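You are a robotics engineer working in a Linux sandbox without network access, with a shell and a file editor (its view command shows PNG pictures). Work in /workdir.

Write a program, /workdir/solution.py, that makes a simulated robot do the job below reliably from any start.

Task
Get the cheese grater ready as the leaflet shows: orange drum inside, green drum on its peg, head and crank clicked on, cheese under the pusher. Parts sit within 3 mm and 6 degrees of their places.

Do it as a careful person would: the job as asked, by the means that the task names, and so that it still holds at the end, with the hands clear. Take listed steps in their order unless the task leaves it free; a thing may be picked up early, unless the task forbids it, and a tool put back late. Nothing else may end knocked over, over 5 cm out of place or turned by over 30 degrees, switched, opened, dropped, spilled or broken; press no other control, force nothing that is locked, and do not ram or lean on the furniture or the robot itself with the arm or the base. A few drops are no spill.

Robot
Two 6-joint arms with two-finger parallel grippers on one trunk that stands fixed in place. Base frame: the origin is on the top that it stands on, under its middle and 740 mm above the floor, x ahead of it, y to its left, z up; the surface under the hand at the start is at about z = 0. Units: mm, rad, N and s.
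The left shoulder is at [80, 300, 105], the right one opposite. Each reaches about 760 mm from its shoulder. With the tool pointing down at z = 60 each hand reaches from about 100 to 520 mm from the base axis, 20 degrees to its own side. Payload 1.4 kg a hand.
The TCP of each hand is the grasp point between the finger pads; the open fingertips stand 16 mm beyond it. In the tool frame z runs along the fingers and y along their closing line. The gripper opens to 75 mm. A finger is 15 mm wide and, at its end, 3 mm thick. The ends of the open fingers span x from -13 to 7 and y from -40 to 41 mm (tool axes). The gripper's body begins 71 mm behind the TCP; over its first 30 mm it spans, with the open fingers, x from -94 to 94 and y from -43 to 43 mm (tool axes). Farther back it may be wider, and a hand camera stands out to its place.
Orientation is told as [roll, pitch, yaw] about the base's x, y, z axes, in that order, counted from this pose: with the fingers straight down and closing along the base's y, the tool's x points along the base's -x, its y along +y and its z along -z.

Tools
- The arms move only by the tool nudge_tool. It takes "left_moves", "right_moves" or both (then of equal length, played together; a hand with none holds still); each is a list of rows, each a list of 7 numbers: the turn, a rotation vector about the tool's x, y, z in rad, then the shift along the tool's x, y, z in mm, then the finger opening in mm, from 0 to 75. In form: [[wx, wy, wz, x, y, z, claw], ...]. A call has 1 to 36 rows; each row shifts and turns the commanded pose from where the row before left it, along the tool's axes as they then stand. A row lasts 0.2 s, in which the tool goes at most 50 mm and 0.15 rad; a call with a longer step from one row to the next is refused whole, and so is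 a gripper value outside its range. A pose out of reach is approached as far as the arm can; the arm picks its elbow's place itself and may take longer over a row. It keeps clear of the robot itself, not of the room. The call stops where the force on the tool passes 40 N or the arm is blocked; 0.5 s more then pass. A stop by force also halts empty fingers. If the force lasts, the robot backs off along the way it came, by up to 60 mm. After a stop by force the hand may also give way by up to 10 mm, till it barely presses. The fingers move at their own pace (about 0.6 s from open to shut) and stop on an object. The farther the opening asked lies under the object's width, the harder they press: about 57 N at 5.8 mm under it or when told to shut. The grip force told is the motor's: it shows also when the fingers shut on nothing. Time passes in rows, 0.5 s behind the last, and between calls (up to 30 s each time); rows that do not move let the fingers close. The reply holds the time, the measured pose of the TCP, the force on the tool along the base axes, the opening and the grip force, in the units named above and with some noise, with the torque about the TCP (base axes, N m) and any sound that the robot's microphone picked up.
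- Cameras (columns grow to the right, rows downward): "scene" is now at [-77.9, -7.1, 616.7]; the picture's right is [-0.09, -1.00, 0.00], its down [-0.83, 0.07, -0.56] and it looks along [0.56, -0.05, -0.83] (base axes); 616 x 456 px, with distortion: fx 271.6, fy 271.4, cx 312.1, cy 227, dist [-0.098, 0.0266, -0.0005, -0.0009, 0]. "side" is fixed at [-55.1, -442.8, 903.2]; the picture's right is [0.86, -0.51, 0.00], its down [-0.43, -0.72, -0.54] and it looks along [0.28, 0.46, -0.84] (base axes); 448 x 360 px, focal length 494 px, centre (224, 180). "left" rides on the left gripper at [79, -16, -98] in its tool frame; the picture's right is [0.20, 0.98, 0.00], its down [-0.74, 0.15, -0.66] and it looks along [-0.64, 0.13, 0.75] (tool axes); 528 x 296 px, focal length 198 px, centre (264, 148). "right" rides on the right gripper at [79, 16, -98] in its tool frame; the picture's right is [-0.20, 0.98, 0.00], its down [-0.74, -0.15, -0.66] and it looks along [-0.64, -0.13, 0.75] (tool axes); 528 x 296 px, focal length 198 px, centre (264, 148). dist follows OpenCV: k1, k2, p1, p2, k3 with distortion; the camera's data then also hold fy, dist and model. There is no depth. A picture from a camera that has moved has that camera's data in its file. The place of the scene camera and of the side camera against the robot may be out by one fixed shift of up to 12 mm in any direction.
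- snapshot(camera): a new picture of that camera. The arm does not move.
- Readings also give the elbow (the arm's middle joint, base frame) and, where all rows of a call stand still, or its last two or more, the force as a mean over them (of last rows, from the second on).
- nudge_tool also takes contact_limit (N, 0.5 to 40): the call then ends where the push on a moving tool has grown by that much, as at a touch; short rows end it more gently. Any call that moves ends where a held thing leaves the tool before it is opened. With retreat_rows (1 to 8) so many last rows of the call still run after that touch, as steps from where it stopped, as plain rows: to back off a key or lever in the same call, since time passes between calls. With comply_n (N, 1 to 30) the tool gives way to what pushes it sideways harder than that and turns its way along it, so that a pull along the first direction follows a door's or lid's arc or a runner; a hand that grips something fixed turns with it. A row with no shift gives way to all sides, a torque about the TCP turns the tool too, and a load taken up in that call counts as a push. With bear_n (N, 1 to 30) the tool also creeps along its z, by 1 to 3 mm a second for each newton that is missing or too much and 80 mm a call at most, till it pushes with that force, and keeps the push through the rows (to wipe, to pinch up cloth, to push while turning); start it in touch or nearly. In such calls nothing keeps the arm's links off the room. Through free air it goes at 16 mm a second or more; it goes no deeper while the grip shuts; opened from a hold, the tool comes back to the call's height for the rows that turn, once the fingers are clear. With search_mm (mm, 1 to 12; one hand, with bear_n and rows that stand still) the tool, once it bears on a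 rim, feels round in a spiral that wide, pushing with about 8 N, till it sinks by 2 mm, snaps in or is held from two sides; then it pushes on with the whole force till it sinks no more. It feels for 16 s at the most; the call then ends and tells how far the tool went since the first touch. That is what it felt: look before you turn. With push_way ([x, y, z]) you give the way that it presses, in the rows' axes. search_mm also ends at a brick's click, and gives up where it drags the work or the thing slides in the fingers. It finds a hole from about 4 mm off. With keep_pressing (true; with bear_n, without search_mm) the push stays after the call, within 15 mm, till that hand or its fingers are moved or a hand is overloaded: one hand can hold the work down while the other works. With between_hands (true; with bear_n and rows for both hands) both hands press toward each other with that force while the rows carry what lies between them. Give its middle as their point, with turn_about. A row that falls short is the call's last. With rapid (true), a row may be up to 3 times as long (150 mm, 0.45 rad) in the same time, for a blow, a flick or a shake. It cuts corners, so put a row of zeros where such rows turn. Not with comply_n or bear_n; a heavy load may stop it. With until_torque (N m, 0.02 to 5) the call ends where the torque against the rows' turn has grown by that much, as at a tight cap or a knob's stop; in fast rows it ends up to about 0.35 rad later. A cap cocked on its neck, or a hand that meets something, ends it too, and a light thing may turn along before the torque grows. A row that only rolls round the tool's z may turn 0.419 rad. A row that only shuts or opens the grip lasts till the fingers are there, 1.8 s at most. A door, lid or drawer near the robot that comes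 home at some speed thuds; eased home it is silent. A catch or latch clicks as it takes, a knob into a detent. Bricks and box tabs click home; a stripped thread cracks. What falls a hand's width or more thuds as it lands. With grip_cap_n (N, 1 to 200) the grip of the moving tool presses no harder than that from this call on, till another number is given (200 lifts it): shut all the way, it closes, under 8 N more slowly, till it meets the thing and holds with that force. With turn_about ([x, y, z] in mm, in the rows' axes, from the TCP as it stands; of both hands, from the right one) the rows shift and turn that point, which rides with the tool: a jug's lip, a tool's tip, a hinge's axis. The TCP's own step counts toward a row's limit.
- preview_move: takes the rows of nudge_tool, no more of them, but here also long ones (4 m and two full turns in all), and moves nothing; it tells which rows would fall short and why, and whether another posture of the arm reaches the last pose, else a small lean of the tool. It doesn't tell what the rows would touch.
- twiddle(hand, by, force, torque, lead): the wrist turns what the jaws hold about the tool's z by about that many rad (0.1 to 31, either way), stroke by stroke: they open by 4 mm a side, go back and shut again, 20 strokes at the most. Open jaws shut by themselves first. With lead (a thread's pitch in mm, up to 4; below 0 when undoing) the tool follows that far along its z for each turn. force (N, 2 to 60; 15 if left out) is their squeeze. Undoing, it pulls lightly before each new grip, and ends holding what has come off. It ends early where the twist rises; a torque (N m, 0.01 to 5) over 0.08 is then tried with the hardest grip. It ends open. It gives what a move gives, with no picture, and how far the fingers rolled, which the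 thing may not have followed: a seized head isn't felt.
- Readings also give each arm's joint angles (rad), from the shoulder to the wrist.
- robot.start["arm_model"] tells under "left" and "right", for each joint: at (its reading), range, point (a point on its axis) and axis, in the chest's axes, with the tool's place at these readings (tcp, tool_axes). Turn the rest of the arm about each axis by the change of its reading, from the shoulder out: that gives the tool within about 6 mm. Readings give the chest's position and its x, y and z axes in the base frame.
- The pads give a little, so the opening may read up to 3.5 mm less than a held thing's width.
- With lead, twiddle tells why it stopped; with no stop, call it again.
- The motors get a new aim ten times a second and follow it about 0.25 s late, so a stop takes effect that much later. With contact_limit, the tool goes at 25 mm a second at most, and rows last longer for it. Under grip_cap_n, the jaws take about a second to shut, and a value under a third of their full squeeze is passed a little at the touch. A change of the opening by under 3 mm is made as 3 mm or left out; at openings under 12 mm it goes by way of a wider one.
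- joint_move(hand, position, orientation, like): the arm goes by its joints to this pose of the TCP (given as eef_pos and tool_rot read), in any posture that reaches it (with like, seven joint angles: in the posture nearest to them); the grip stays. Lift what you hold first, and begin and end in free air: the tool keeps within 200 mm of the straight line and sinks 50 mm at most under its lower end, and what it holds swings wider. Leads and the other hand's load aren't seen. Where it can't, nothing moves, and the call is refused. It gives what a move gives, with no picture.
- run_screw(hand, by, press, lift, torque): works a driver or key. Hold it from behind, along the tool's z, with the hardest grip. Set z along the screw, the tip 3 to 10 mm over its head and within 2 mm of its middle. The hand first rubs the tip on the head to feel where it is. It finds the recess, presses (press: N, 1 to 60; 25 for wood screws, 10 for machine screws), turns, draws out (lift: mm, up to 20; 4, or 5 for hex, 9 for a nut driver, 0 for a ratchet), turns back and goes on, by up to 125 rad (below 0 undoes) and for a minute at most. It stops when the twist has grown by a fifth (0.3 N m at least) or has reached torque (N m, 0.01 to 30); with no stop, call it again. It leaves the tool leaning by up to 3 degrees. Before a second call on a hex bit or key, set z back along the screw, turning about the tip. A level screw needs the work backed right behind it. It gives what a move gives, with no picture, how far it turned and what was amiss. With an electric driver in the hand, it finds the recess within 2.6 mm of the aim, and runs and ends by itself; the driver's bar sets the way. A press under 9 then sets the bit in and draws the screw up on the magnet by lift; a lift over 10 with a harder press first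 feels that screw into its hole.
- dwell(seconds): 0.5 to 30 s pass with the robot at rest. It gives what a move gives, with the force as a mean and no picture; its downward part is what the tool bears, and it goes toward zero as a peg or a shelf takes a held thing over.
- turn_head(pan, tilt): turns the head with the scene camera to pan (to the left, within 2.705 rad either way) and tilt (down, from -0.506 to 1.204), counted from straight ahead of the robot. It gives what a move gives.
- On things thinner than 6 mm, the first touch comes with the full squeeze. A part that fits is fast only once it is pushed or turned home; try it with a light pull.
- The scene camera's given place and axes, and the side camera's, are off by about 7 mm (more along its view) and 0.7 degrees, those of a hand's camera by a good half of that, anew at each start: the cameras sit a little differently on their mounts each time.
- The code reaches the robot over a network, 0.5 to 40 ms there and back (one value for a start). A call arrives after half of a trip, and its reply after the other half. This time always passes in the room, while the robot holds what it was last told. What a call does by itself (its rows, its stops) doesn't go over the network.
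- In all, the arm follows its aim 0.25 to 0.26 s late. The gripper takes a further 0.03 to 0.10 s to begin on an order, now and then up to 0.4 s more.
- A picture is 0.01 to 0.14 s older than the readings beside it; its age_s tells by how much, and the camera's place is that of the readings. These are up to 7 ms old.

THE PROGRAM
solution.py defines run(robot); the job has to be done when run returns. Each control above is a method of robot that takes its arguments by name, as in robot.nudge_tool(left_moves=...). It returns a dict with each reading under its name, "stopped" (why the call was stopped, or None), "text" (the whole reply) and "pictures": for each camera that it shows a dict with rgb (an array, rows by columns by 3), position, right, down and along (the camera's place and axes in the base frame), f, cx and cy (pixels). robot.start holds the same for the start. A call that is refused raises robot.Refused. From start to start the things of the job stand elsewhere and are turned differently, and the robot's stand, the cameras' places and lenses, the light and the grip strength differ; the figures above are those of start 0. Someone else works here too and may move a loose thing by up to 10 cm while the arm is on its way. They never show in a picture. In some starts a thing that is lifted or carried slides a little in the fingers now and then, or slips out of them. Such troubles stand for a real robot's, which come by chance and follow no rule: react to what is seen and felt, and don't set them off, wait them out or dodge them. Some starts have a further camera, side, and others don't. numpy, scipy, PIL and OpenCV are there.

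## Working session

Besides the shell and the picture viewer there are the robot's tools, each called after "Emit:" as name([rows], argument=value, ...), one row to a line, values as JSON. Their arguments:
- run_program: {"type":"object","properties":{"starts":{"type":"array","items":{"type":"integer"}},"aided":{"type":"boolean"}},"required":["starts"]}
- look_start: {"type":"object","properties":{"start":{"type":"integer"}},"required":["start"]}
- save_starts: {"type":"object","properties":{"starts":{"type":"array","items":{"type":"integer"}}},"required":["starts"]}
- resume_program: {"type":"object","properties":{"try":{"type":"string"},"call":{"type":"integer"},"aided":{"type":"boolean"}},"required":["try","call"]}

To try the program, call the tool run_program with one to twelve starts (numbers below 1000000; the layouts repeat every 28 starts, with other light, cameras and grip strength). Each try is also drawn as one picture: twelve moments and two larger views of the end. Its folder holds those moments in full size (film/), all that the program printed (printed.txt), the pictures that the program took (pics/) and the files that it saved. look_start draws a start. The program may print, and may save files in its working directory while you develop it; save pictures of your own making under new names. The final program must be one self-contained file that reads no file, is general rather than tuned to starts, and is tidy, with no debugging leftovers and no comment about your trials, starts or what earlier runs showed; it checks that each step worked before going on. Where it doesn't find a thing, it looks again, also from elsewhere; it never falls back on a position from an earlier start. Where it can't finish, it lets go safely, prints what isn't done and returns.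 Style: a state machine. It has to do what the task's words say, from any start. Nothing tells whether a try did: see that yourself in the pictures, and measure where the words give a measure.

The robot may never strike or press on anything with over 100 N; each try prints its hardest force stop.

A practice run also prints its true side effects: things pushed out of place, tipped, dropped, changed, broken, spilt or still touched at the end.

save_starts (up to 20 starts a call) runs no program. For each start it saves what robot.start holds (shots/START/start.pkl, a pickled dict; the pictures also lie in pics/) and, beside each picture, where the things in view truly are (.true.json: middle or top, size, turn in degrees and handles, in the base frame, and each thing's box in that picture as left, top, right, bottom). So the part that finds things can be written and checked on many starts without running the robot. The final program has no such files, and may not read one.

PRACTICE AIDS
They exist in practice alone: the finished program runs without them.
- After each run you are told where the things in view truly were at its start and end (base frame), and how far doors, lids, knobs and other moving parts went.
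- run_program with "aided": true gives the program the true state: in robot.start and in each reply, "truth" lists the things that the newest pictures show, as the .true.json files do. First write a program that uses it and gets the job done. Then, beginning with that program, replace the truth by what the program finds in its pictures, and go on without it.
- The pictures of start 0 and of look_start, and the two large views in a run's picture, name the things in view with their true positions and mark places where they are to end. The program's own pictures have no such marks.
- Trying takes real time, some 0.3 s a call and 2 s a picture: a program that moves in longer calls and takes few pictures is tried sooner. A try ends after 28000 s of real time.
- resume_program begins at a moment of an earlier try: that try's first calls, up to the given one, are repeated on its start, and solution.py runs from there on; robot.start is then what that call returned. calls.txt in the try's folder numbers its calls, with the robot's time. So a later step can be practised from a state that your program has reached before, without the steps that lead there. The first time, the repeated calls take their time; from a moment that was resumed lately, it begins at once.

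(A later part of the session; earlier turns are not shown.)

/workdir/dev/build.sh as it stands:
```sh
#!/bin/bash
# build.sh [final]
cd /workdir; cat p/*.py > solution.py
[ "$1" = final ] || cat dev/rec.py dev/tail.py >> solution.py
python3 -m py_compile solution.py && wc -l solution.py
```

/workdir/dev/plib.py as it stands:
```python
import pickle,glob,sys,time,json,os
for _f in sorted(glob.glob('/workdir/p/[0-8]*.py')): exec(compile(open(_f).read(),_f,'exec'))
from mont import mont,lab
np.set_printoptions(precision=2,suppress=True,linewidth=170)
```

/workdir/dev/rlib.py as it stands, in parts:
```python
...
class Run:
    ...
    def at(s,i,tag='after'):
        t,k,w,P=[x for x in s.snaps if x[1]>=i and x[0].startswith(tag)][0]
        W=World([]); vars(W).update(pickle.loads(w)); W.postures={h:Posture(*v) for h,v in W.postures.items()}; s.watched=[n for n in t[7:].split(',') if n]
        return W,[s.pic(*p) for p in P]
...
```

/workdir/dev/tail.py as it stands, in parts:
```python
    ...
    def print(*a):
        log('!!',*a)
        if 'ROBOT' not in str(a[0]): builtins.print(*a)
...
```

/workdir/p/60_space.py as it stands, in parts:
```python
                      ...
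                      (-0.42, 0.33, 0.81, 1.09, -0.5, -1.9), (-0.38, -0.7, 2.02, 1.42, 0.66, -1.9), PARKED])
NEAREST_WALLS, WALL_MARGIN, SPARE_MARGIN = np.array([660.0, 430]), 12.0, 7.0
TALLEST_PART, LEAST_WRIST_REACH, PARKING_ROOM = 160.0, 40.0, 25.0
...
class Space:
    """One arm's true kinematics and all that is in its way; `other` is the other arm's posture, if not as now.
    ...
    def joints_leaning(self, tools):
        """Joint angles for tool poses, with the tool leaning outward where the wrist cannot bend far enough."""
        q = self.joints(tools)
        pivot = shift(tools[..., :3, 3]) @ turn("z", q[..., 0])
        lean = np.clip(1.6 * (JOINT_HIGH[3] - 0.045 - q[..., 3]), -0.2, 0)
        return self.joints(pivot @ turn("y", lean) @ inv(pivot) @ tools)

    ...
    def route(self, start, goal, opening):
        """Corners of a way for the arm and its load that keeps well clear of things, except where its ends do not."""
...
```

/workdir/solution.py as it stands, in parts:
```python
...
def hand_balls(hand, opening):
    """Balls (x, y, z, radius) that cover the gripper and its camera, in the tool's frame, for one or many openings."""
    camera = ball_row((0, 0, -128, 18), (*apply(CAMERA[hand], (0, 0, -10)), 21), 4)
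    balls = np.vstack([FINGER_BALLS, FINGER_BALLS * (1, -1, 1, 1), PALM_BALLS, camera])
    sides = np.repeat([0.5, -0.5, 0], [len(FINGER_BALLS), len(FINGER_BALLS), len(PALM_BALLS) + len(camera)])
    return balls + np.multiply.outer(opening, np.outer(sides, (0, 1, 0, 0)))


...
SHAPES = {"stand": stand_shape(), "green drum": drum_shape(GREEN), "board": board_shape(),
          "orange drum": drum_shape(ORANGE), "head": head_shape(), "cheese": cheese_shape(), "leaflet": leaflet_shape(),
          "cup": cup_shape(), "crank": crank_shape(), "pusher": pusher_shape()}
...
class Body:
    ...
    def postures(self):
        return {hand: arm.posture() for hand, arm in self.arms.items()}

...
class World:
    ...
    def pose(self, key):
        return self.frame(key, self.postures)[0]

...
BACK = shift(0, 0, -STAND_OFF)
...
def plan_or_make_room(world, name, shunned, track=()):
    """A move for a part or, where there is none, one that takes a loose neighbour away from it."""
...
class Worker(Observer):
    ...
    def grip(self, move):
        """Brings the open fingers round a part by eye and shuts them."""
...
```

```bash
cd /workdir/dev; sed -i 's/np.array(\[660.0, 430\]), 12.0, 7.0/np.array([660.0, 430]), 12.0, 10.0/' ../p/60_space.py; cat > e10.py <<'E'
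from rlib import Run
import d203, numpy as np
from d203 import *
np.set_printoptions(precision=2,suppress=True,linewidth=220)
r=Run(46,203); w,_=r.at(61)
m=plan_or_make_room(w,'orange drum',{n:[] for n in SHAPES})
print(m.hand,m.grip.width,m.cost,m.seated,'\n',m.source@m.grip.pose,'\n',m.target)
sp=Space(w,m.hand)
q=sp.joints_leaning(m.source@m.grip.pose@BACK)
print(sp.route(w.postures[m.hand].q,q,m.grip.opening))
print(hand_balls('right',31))
E
OMP_NUM_THREADS=1 python3 e10.py; OMP_NUM_THREADS=1 T=1 C=120 timeout 500 python3 cover.py cover.pkl; cd ..; bash dev/build.sh
```

```text
right 13 48.046172803631585 False 
 [[ -0.46  -0.86  -0.2  130.53]
 [ -0.57   0.11   0.82 278.85]
 [ -0.68   0.49  -0.54  31.4 ]
 [  0.     0.     0.     1.  ]] 
 [[  -0.02   -0.     -1.    545.49]
 [  -0.26    0.97    0.   -525.  ]
 [   0.97    0.26   -0.02   29.37]
 [   0.      0.      0.      1.  ]]
[[ 0.88 -0.07  1.33  0.46  0.52 -0.58]
 [ 1.27  0.52  1.74 -0.07  0.47 -0.3 ]]
[[  -2.64   17.18   14.      1.59]
 [   3.46   17.18   14.      1.59]
 [  -7.32   17.09    7.      2.17]
 [  -1.47   17.09    7.      2.17]
 [   4.38   17.09    7.      2.17]
 [ -12.87   17.14   -1.      2.88]
 [  -3.81   17.14   -1.      2.88]
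 [   5.25   17.14   -1.      2.88]
 [ -21.57   18.54  -11.      4.03]
 [  -8.41   18.54  -11.      4.03]
 [   4.75   18.54  -11.      4.03]
 [ -30.6    20.27  -22.      5.53]
 [ -19.09   20.27  -22.      5.53]
 [  -7.58   20.27  -22.      5.53]
 [   3.93   20.27  -22.      5.53]
 [ -38.4    23.32  -35.      8.59]
 [ -25.09   23.32  -35.      8.59]
 [ -11.78   23.32  -35.      8.59]
 [   1.52   23.32  -35.      8.59]
 [ -50.91   27.11  -49.     11.89]
 [ -34.61   27.11  -49.     11.89]
 [ -18.31   27.11  -49.     11.89]
 [  -2.01   27.11  -49.     11.89]
 [ -81.3    29.7   -66.     12.4 ]
 [ -61.77   29.7   -66.     12.4 ]
 [ -42.25   29.7   -66.     12.4 ]
 [ -22.73   29.7   -66.     12.4 ]
 [  -3.2    29.7   -66.     12.4 ]
 [  -2.64  -17.18   14.      1.59]
 [   3.46  -17.18   14.      1.59]
 [  -7.32  -17.09    7.      2.17]
 [  -1.47  -17.09    7.      2.17]
 [   4.38  -17.09    7.      2.17]
 [ -12.87  -17.14   -1.      2.88]
 [  -3.81  -17.14   -1.      2.88]
 [   5.25  -17.14   -1.      2.88]
 [ -21.57  -18.54  -11.      4.03]
 [  -8.41  -18.54  -11.      4.03]
 [   4.75  -18.54  -11.      4.03]
 [ -30.6   -20.27  -22.      5.53]
 [ -19.09  -20.27  -22.      5.53]
 [  -7.58  -20.27  -22.      5.53]
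 [   3.93  -20.27  -22.      5.53]
 [ -38.4   -23.32  -35.      8.59]
 [ -25.09  -23.32  -35.      8.59]
 [ -11.78  -23.32  -35.      8.59]
 [   1.52  -23.32  -35.      8.59]
 [ -50.91  -27.11  -49.     11.89]
 [ -34.61  -27.11  -49.     11.89]
 [ -18.31  -27.11  -49.     11.89]
 [  -2.01  -27.11  -49.     11.89]
 [ -81.3   -29.7   -66.     12.4 ]
 [ -61.77  -29.7   -66.     12.4 ]
 [ -42.25  -29.7   -66.     12.4 ]
 [ -22.73  -29.7   -66.     12.4 ]
 [  -3.2   -29.7   -66.     12.4 ]
 [ -78.    -30.    -85.     19.  ]
 [ -78.      0.    -85.     19.  ]
 [ -78.     30.    -85.     19.  ]
 [ -44.    -30.    -85.     19.  ]
 [ -44.      0.    -85.     19.  ]
 [ -44.     30.    -85.     19.  ]
 [ -10.    -30.    -85.     19.  ]
 [ -10.      0.    -85.     19.  ]
 [ -10.     30.    -85.     19.  ]
 [ -44.      0.   -120.     38.  ]
 [ -44.      0.   -150.     38.  ]
 [ -44.      0.   -180.     38.  ]
 [   0.      0.   -128.     18.  ]
 [  28.36    5.87 -120.31   19.  ]
 [  56.73   11.75 -112.63   20.  ]
 [  85.09   17.62 -104.94   21.  ]]
cup 1 / 9 2559:r1(210,417)
green drum 13 / 26 2949:r1(105,-206) 891:r1(109,387) 2398:r1(126,393) 702:r1(127,325) 290:r1(214,471) 3:r1(285,433) 424:r1(400,441) 405:r1(511,393) 1024:r1(540,150) 2129:r1(658,-378) 2281:r1(685,175) 969:r1(699,-239) 1639:r1(700,-379)
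head 10 / 18 1902:r3(40,148) 757:r4(104,-131) 1210:r3(127,427) 801:r4(142,-194) 1970:r1(180,446) 30:r0(187,358) 2243:r3(218,394) 951:r4(272,-171) 2025:r3(276,171) 1753:r3(556,406)
orange drum 18 / 38 1992:r1(-7,389) 1505:r1(109,372) 382:r1(124,376) 2643:r1(127,385) 1207:r1(170,428) 69:r1(171,405) 1291:r1(251,436) 349:r1(289,421) 2774:r1(298,415) 1951:r1(478,388) 2648:r1(574,134) 1893:r1(578,520) 148:r1(637,119) 1610:r1(649,-312) 548:r1(660,382) 269:r1(672,526) 245:r1(680,427) 1329:r1(685,132)
crank 13 / 35 2620:r3(-22,170) 2538:r3(31,186) 1208:r3(63,451) 2337:r3(125,305) 446:r0(131,-241) 1509:r2(136,255) 2742:r1(147,395) 2600:r2(155,339) 2095:r3(174,405) 1517:r3(204,-191) 657:r2(296,403) 1887:r2(341,426) 2330:r1(585,157)
cheese 1 / 4 2698:r0(618,-297)
pusher 6 / 11 1837:r1(-36,361) 1467:r0(133,320) 2551:r2(142,-300) 1133:r3(549,71) 126:r2(579,231) 170:r1(636,392)
total 62 141
2458 solution.py
```

Emit:
resume_program(try="045_start203", call=344, aided=true)

```text
start 203: the program ran to its end; ended at 1357 s after 313 calls; force stops 0; side effects: none; picture: runs/047_start203/film.png
truly, at the start (base frame, mm): grater stand middle [152.0, -135.0, 63.0], turned 3.0 degrees; catch cup middle [372.0, -53.0, 41.0], turned -13.0 degrees; coarse drum middle [158.0, 209.0, 73.0], turned 91.0 degrees; fine drum middle [355.0, -192.0, 73.0], turned 54.0 degrees; cheddar cube middle [250.0, -264.0, 30.0], turned 33.0 degrees; food pusher middle [246.0, 46.0, 44.0], turned 3.0 degrees; grater head middle [152.0, 113.0, 83.0], turned 73.0 degrees; grater crank middle [160.0, -384.0, 35.0], turned 19.0 degrees; short beech board middle [279.0, -89.0, 6.0], turned -88.0 degrees; cheese grater leaflet middle [567.0, -84.0, 133.0], turned -89.0 degrees
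truly, at the end (base frame, mm): grater stand middle [281.0, -30.0, 66.0], turned -103.0 degrees; catch cup middle [258.0, 25.0, 59.0], turned -13.0 degrees; coarse drum middle [144.0, 335.0, 27.0], turned -6.0 degrees; fine drum middle [324.0, -76.0, 91.0], turned 85.0 degrees; cheddar cube middle [250.0, -264.0, 30.0], turned 33.0 degrees; food pusher middle [428.0, 342.0, 32.0], turned 0.0 degrees; grater head middle [237.0, -54.0, 168.0], turned -103.0 degrees; grater crank middle [160.0, -384.0, 35.0], turned 19.0 degrees; short beech board middle [279.0, -89.0, 6.0], turned -88.0 degrees
choose: no way to grip and place the orange drum
choose: no way to grip and place the orange drum
choose: no way to grip and place the orange drum
choose: no way to grip and place the orange drum
choose: no way to grip and place the orange drum
choose: no way to grip and place the orange drum
choose: no way to grip and place the orange drum
take: the right arm fell short
take: the right arm fell short
recover: the right arm fell short
recover: the right arm fell short
Not done: orange drum, crank, cheese, pusher
calls 310 clock 1357 cpu 100
```

```bash
cd /workdir; grep -v '^  \[[0-9]*\] \(crank\|head\|green\|cup\|stand\|pusher\|cheese\)' runs/047_start203/trace.txt | cut -c1-220 | tail -90
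```

```text
  found green drum  aside(-1.0 0.7 0.0) out 0.2 ang 0.3 TRUE(-0.8 0.2 0.5) err(-0.8 2.2 0.1) dyaw 0.0 tilt 0.6/0
  found board  err(-1.6 2.1 0.0) dyaw 0.3 tilt 0.0/0
  found orange drum  err(-3.1 1.5 1.6) dyaw 0.0 tilt 91.2/91
  found head  aside(-0.0 0.9 -0.0) out -0.1 ang 0.4 TRUE(-2.2 0.1 0.1) err(1.4 2.5 0.8) dyaw -0.3 tilt 0.3/2
  found cheese  err(-0.1 1.8 1.0) dyaw 0.7 tilt 1.8/0
  found leaflet  err(-18.1 1.9 3.3) dyaw 0.3 tilt 0.0/0
  found cup  aside(0.1 0.2 -0.0) out 0.5 ang 0.2 TRUE(0.6 -0.0 0.0) err(-1.0 2.0 1.3) dyaw 0.0 tilt 0.5/0
  found crank  err(-0.7 1.1 2.2) dyaw -0.3 tilt 0.6/0
  found pusher  err(-2.1 2.6 0.2) dyaw 0.2 tilt 1.2/0
  walls [678. 532.]
CHOOSE [30] t=727 cpu=39
!! choose: no way to grip and place the orange drum
RECOVER [30] t=727 cpu=40
SURVEY [31] t=758 cpu=40
  [61] orange drum 0.76/389 err(-3.0 1.6 1.3) dyaw 0.0 tilt 91.2/91
CHOOSE [61] t=820 cpu=45
!! choose: no way to grip and place the orange drum
RECOVER [61] t=820 cpu=46
SURVEY [62] t=825 cpu=46
  [92] orange drum 0.73/389 err(-2.7 1.7 1.1) dyaw 0.0 tilt 91.2/91
CHOOSE [92] t=886 cpu=51
!! choose: no way to grip and place the orange drum
RECOVER [92] t=886 cpu=52
SURVEY [93] t=891 cpu=52
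  [123] orange drum 0.74/390 err(-2.7 1.7 1.1) dyaw 0.0 tilt 91.2/91
CHOOSE [123] t=952 cpu=56
!! choose: no way to grip and place the orange drum
RECOVER [123] t=952 cpu=57
SURVEY [124] t=957 cpu=57
  [154] orange drum 0.74/387 err(-2.7 1.8 1.0) dyaw 0.0 tilt 91.2/91
CHOOSE [154] t=1018 cpu=61
!! choose: no way to grip and place the orange drum
RECOVER [154] t=1018 cpu=62
SURVEY [155] t=1023 cpu=62
  [185] orange drum 0.74/387 err(-2.6 1.9 1.0) dyaw 0.0 tilt 91.2/91
CHOOSE [185] t=1084 cpu=67
!! choose: no way to grip and place the orange drum
RECOVER [185] t=1084 cpu=67
SURVEY [186] t=1089 cpu=67
  [216] orange drum 0.75/393 err(-2.6 1.9 0.9) dyaw 0.0 tilt 91.2/91
CHOOSE [216] t=1151 cpu=72
!! choose: no way to grip and place the orange drum
RECOVER [216] t=1151 cpu=72
SURVEY [217] t=1156 cpu=72
  [247] orange drum 0.76/384 err(-2.6 1.9 0.9) dyaw 0.0 tilt 91.2/91
CHOOSE [247] t=1218 cpu=77
TAKE [247] t=1218 cpu=84 orange drum right seated=False cost 52.6 w13 at(3.9 0.0 113.6) z(-0.2 0.8 -0.5)->(0.8 0.2 -0.6) (145.2 391.7 30.1)->(545.5 -525.0 29.4)
  [249] orange drum 0.64/105 err(-0.1 2.6 0.8) dyaw 0.0 tilt 91.2/91
!!   [250] ROBOT None ['right hand out of reach, approached as far as the arm can: row 5 (row 5: the arm would meet the other arm; short by 12.0 mm and 0.0 rad)']
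!! take: the right arm fell short
RECOVER [250] t=1238 cpu=85
  [253] claw right 17 -> 17.1 force 0.1
  [254] claw right 31 -> 31.3 force 0.1
SURVEY [255] t=1244 cpu=85
  [286] orange drum 0.74/427 err(-2.7 1.9 1.6) dyaw 0.0 tilt 90.8/91
CHOOSE [286] t=1314 cpu=90
TAKE [286] t=1314 cpu=98 orange drum right seated=False cost 32.1 w13 at(3.9 0.0 113.6) z(-0.2 0.8 -0.6)->(0.8 0.2 -0.6) (149.0 392.1 29.4)->(545.5 -525.0 29.4)
  [288] orange drum 0.64/105 err(-0.0 2.6 1.6) dyaw 0.0 tilt 91.0/91
  [290] orange drum 0.62/110 err(0.0 3.1 1.5) dyaw 0.0 tilt 90.7/91
!!   [291] ROBOT None ['right hand out of reach, approached as far as the arm can: row 7 (row 7: the arm would meet the other arm; short by 4.0 mm and 0.0 rad)']
  [292] orange drum 0.77/82 err(0.4 3.8 1.1) dyaw 0.0 tilt 90.5/91
  [294] orange drum 0.57/89 err(0.7 -0.2 0.8) dyaw 0.0 tilt 90.4/91
!!   [295] ROBOT None ['right hand out of reach, approached as far as the arm can: row 2 (row 2: the arm would meet the other arm; short by 7.0 mm and 0.017 rad)']
  [296] orange drum 0.61/89 err(0.9 0.5 0.7) dyaw 0.0 tilt 90.3/91
!!   [297] ROBOT None ['right hand out of reach, approached as far as the arm can: row 1 (row 1: the arm would meet the other arm; short by 11.0 mm and 0.017 rad)']
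  [298] claw right 0 -> 14.8 force 50.7
!!   [299] ROBOT None ['right hand out of reach, approached as far as the arm can: row 1 (row 1: the arm would meet the other arm; short by 5.0 mm and 0.0 rad)']
!! take: the right arm fell short
RECOVER [299] t=1341 cpu=99
!!   [300] ROBOT None ['right hand out of reach, approached as far as the arm can: row 1 (row 1: the arm would meet the other arm; short by 26.0 mm and 0.052 rad)']
!!   [301] ROBOT None ['right hand out of reach, approached as far as the arm can: row 1 (row 1: the arm would meet the other arm; short by 30.0 mm and 0.052 rad)']
!! recover: the right arm fell short
RECOVER [301] t=1343 cpu=99
!!   [302] ROBOT None ['right hand out of reach, approached as far as the arm can: row 1 (row 1: the arm would meet the other arm; short by 27.0 mm and 0.052 rad)']
!!   [303] ROBOT None ['right hand out of reach, approached as far as the arm can: row 1 (row 1: the arm would meet the other arm; short by 20.0 mm and 0.052 rad)']
  [305] claw right 17 -> 16.8 force 0.0
  [306] claw right 31 -> 30.7 force 0.0
!!   [307] ROBOT None ['right hand out of reach, approached as far as the arm can: row 1 (row 1: the arm would meet the other arm; short by 15.0 mm and 0.035 rad)']
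!! recover: the right arm fell short
RECOVER [307] t=1349 cpu=99
FINISH [308] t=1350 cpu=99
REPORT [309] t=1357 cpu=100
!! Not done: orange drum, crank, cheese, pusher
  END cup  aside(0.2 -0.1 0.0) out 0.5 ang 0.3 TRUE(0.6 -0.0 0.0) err(-0.5 1.5 1.3) dyaw 0.0 tilt 0.3/0
  END green drum  aside(-0.4 0.4 -0.0) out 0.1 ang 0.3 TRUE(-0.8 0.2 0.5) err(-0.4 1.8 0.5) dyaw 0.0 tilt 0.4/0
  END head  aside(-0.1 0.2 -0.0) out 0.1 ang 1.1 TRUE(-2.2 0.1 0.1) err(0.2 2.1 0.9) dyaw -0.2 tilt 1.1/2
  END orange drum  err(0.8 0.6 2.8) dyaw 0.0 tilt 90.2/91
  END crank  err(0.3 0.9 2.1) dyaw -0.3 tilt 0.4/0
  END cheese  err(0.6 1.6 1.1) dyaw 0.7 tilt 0.5/0
  END pusher  err(-1.6 2.7 0.2) dyaw 0.5 tilt 0.9/0
```

View /workdir/runs/047_start203/film.png

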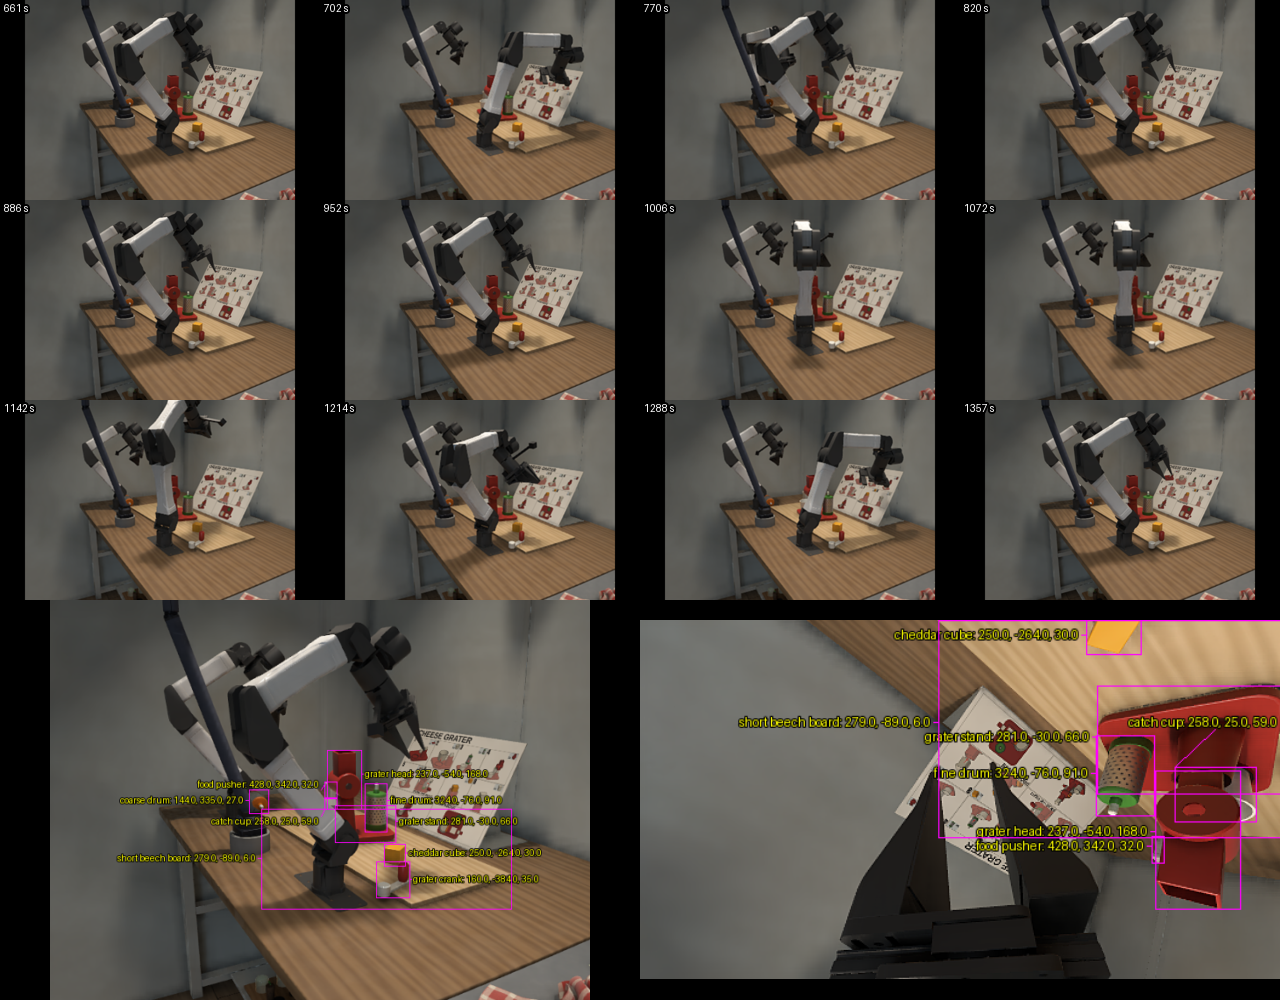

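```bash
cd /workdir; cp -r p dev/p_047_cramped; cp dev/p_045/*.py p/; bash dev/build.sh final; cmp solution.py dev/final_045.py && echo same; cat dev/meas.py; head -c 1500 dev/e039.txt; cd dev; OMP_NUM_THREADS=1 python3 meas.py e039.txt; cat endpics.py; python3 endpics.py 45
```

```text
2322 solution.py
same
from plib import *
# start: stand x y yaw | cup xyz | orange xyz | green xyz | pusher xyz yaw | head xyz yaw | crank xyz
for line in open(sys.argv[1]):
    s,*v=map(float,line.split()); v=np.array(v)
    pose=lambda n,c,y: shift(c)@turn('z',y*DEG)@shift(-SHAPES[n].mesh.centre)
    H={'stand':pose('stand',(*v[:2],66),v[2]),'head':pose('head',v[16:19],v[19])}
    C={'cup':v[3:6],'orange drum':v[6:9],'green drum':v[9:12],'pusher':v[12:15],'head':v[16:19],'crank':v[20:23]}
    print(int(s),' '.join(f'{n[:6]} {norm(c-apply(H[SEATS[n].host]@SEATS[n].pose,SHAPES[n].mesh.centre)):.1f}' for n,c in C.items()),'| head turn',v[19]-v[2],'pusher turn',(v[15]-v[19]+90)%180-90)
149 316 -30 -103 293 24 59 275 -56 155 359 -76 91 276 -62 250 76 276 -54 168 -104 258 -123 124
150 319 -52 -103 295 3 59 277 -77 155 362 -98 91 277 -85 250 -102 277 -77 168 -102 263 -145 123
151 323 -24 -103 300 32 59 281 -49 155 367 -69 91 279 -54 250 77 282 -48 168 -103 266 -116 124
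152 316 -27 -103 293 28 59 274 -52 155 361 -72 91 274 -58 250 77 274 -51 168 -103 259 -119 124
153 302 -27 -103 279 28 59 261 -53 155 347 -74 91 258 -59 250 -103 261 -52 168 -103 243 -120 124
154 322 -23 -102 297 31 59 281 -49 155 368 -68 91 278 -55 250 -102 281 -48 168 -102 268 -117 123
155 331 -3 -103 307 51 59 289 -29 155 375 -50 91 286 -34 250 78 289 -28 168 -102 273 -96 124
156 335 -52 -103 311 2 59 294 -77 155 379 -97 91 293 -85 250 77 294 -77 168 -103 278 -144 124
157 316 -25 -90 280 23 59 281 -59 155 370 -60 91 279 -66 250 89 281 -58 168 -91 278 -128 124
158 344 -49 -103 322 6 59 303 -74 155 388 -94 91 300 -80 250 78 303 -73 168 -102 288 -142 124
159 319 -26 -103 296 29 59 278 -51 155 364 -72 91 279 -56 250 -104 278 -50 168 -104 261 -118 124
160 324 -5 -103 300 50 59 282 -30 155 367 -51 91 280 -34 250 76 283 -29 168 -104 264 -97 124
149 cup 1.2 orange 1.9 green  1.0 pusher 2.0 head 1.8 crank 1.8 | head turn -1.0 pusher turn 0.0
150 cup 0.4 orange 2.3 green  1.0 pusher 1.8 head 0.9 crank 2.3 | head turn 1.0 pusher turn 0.0
151 cup 1.2 orange 1.9 green  1.4 pusher 1.7 head 0.8 crank 1.2 | head turn 0.0 pusher turn 0.0
152 cup 0.6 orange 1.8 green  1.8 pusher 1.6 head 0.3 crank 1.5 | head turn 0.0 pusher turn 0.0
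153 cup 0.6 orange 1.8 green  1.5 pusher 1.4 head 1.2 crank 2.5 | head turn 0.0 pusher turn 0.0
154 cup 0.7 orange 1.8 green  1.5 pusher 1.5 head 0.4 crank 2.7 | head turn 0.0 pusher turn 0.0
155 cup 1.1 orange 1.8 green  0.9 pusher 1.8 head 0.9 crank 1.9 | head turn 1.0 pusher turn 0.0
156 cup 1.1 orange 2.3 green  1.4 pusher 1.2 head 1.2 crank 1.8 | head turn 0.0 pusher turn 0.0
157 cup 0.7 orange 1.8 green  1.0 pusher 2.0 head 0.3 crank 2.1 | head turn -1.0 pusher turn 0.0
158 cup 1.6 orange 1.8 green  1.4 pusher 1.5 head 0.8 crank 1.3 | head turn 1.0 pusher turn 0.0
159 cup 0.6 orange 1.8 green  1.3 pusher 2.9 head 0.8 crank 1.2 | head turn -1.0 pusher turn 0.0
160 cup 0.4 orange 1.9 green  1.0 pusher 2.4 head 0.8 crank 2.3 | head turn -1.0 pusher turn 0.0
import sys,glob,cv2,numpy as np
ims=[]
for d in sorted(glob.glob(f'/workdir/runs/{int(sys.argv[1]):03d}_start*')):
    im=cv2.imread(sorted(glob.glob(d+'/film/*'))[-1]); h,w=im.shape[:2]
    im=cv2.resize(im[int(h*.08):int(h*.88),int(w*.25):int(w*.75)],(400,400),interpolation=cv2.INTER_CUBIC)
    cv2.putText(im,d.split('start')[1],(5,20),0,.7,(0,255,255),2); ims.append(im)
ims+=[ims[0]*0]*(-len(ims)%4)
cv2.imwrite('/workdir/dev/v.png',np.vstack([np.hstack(ims[i:i+4]) for i in range(0,len(ims),4)]))
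```

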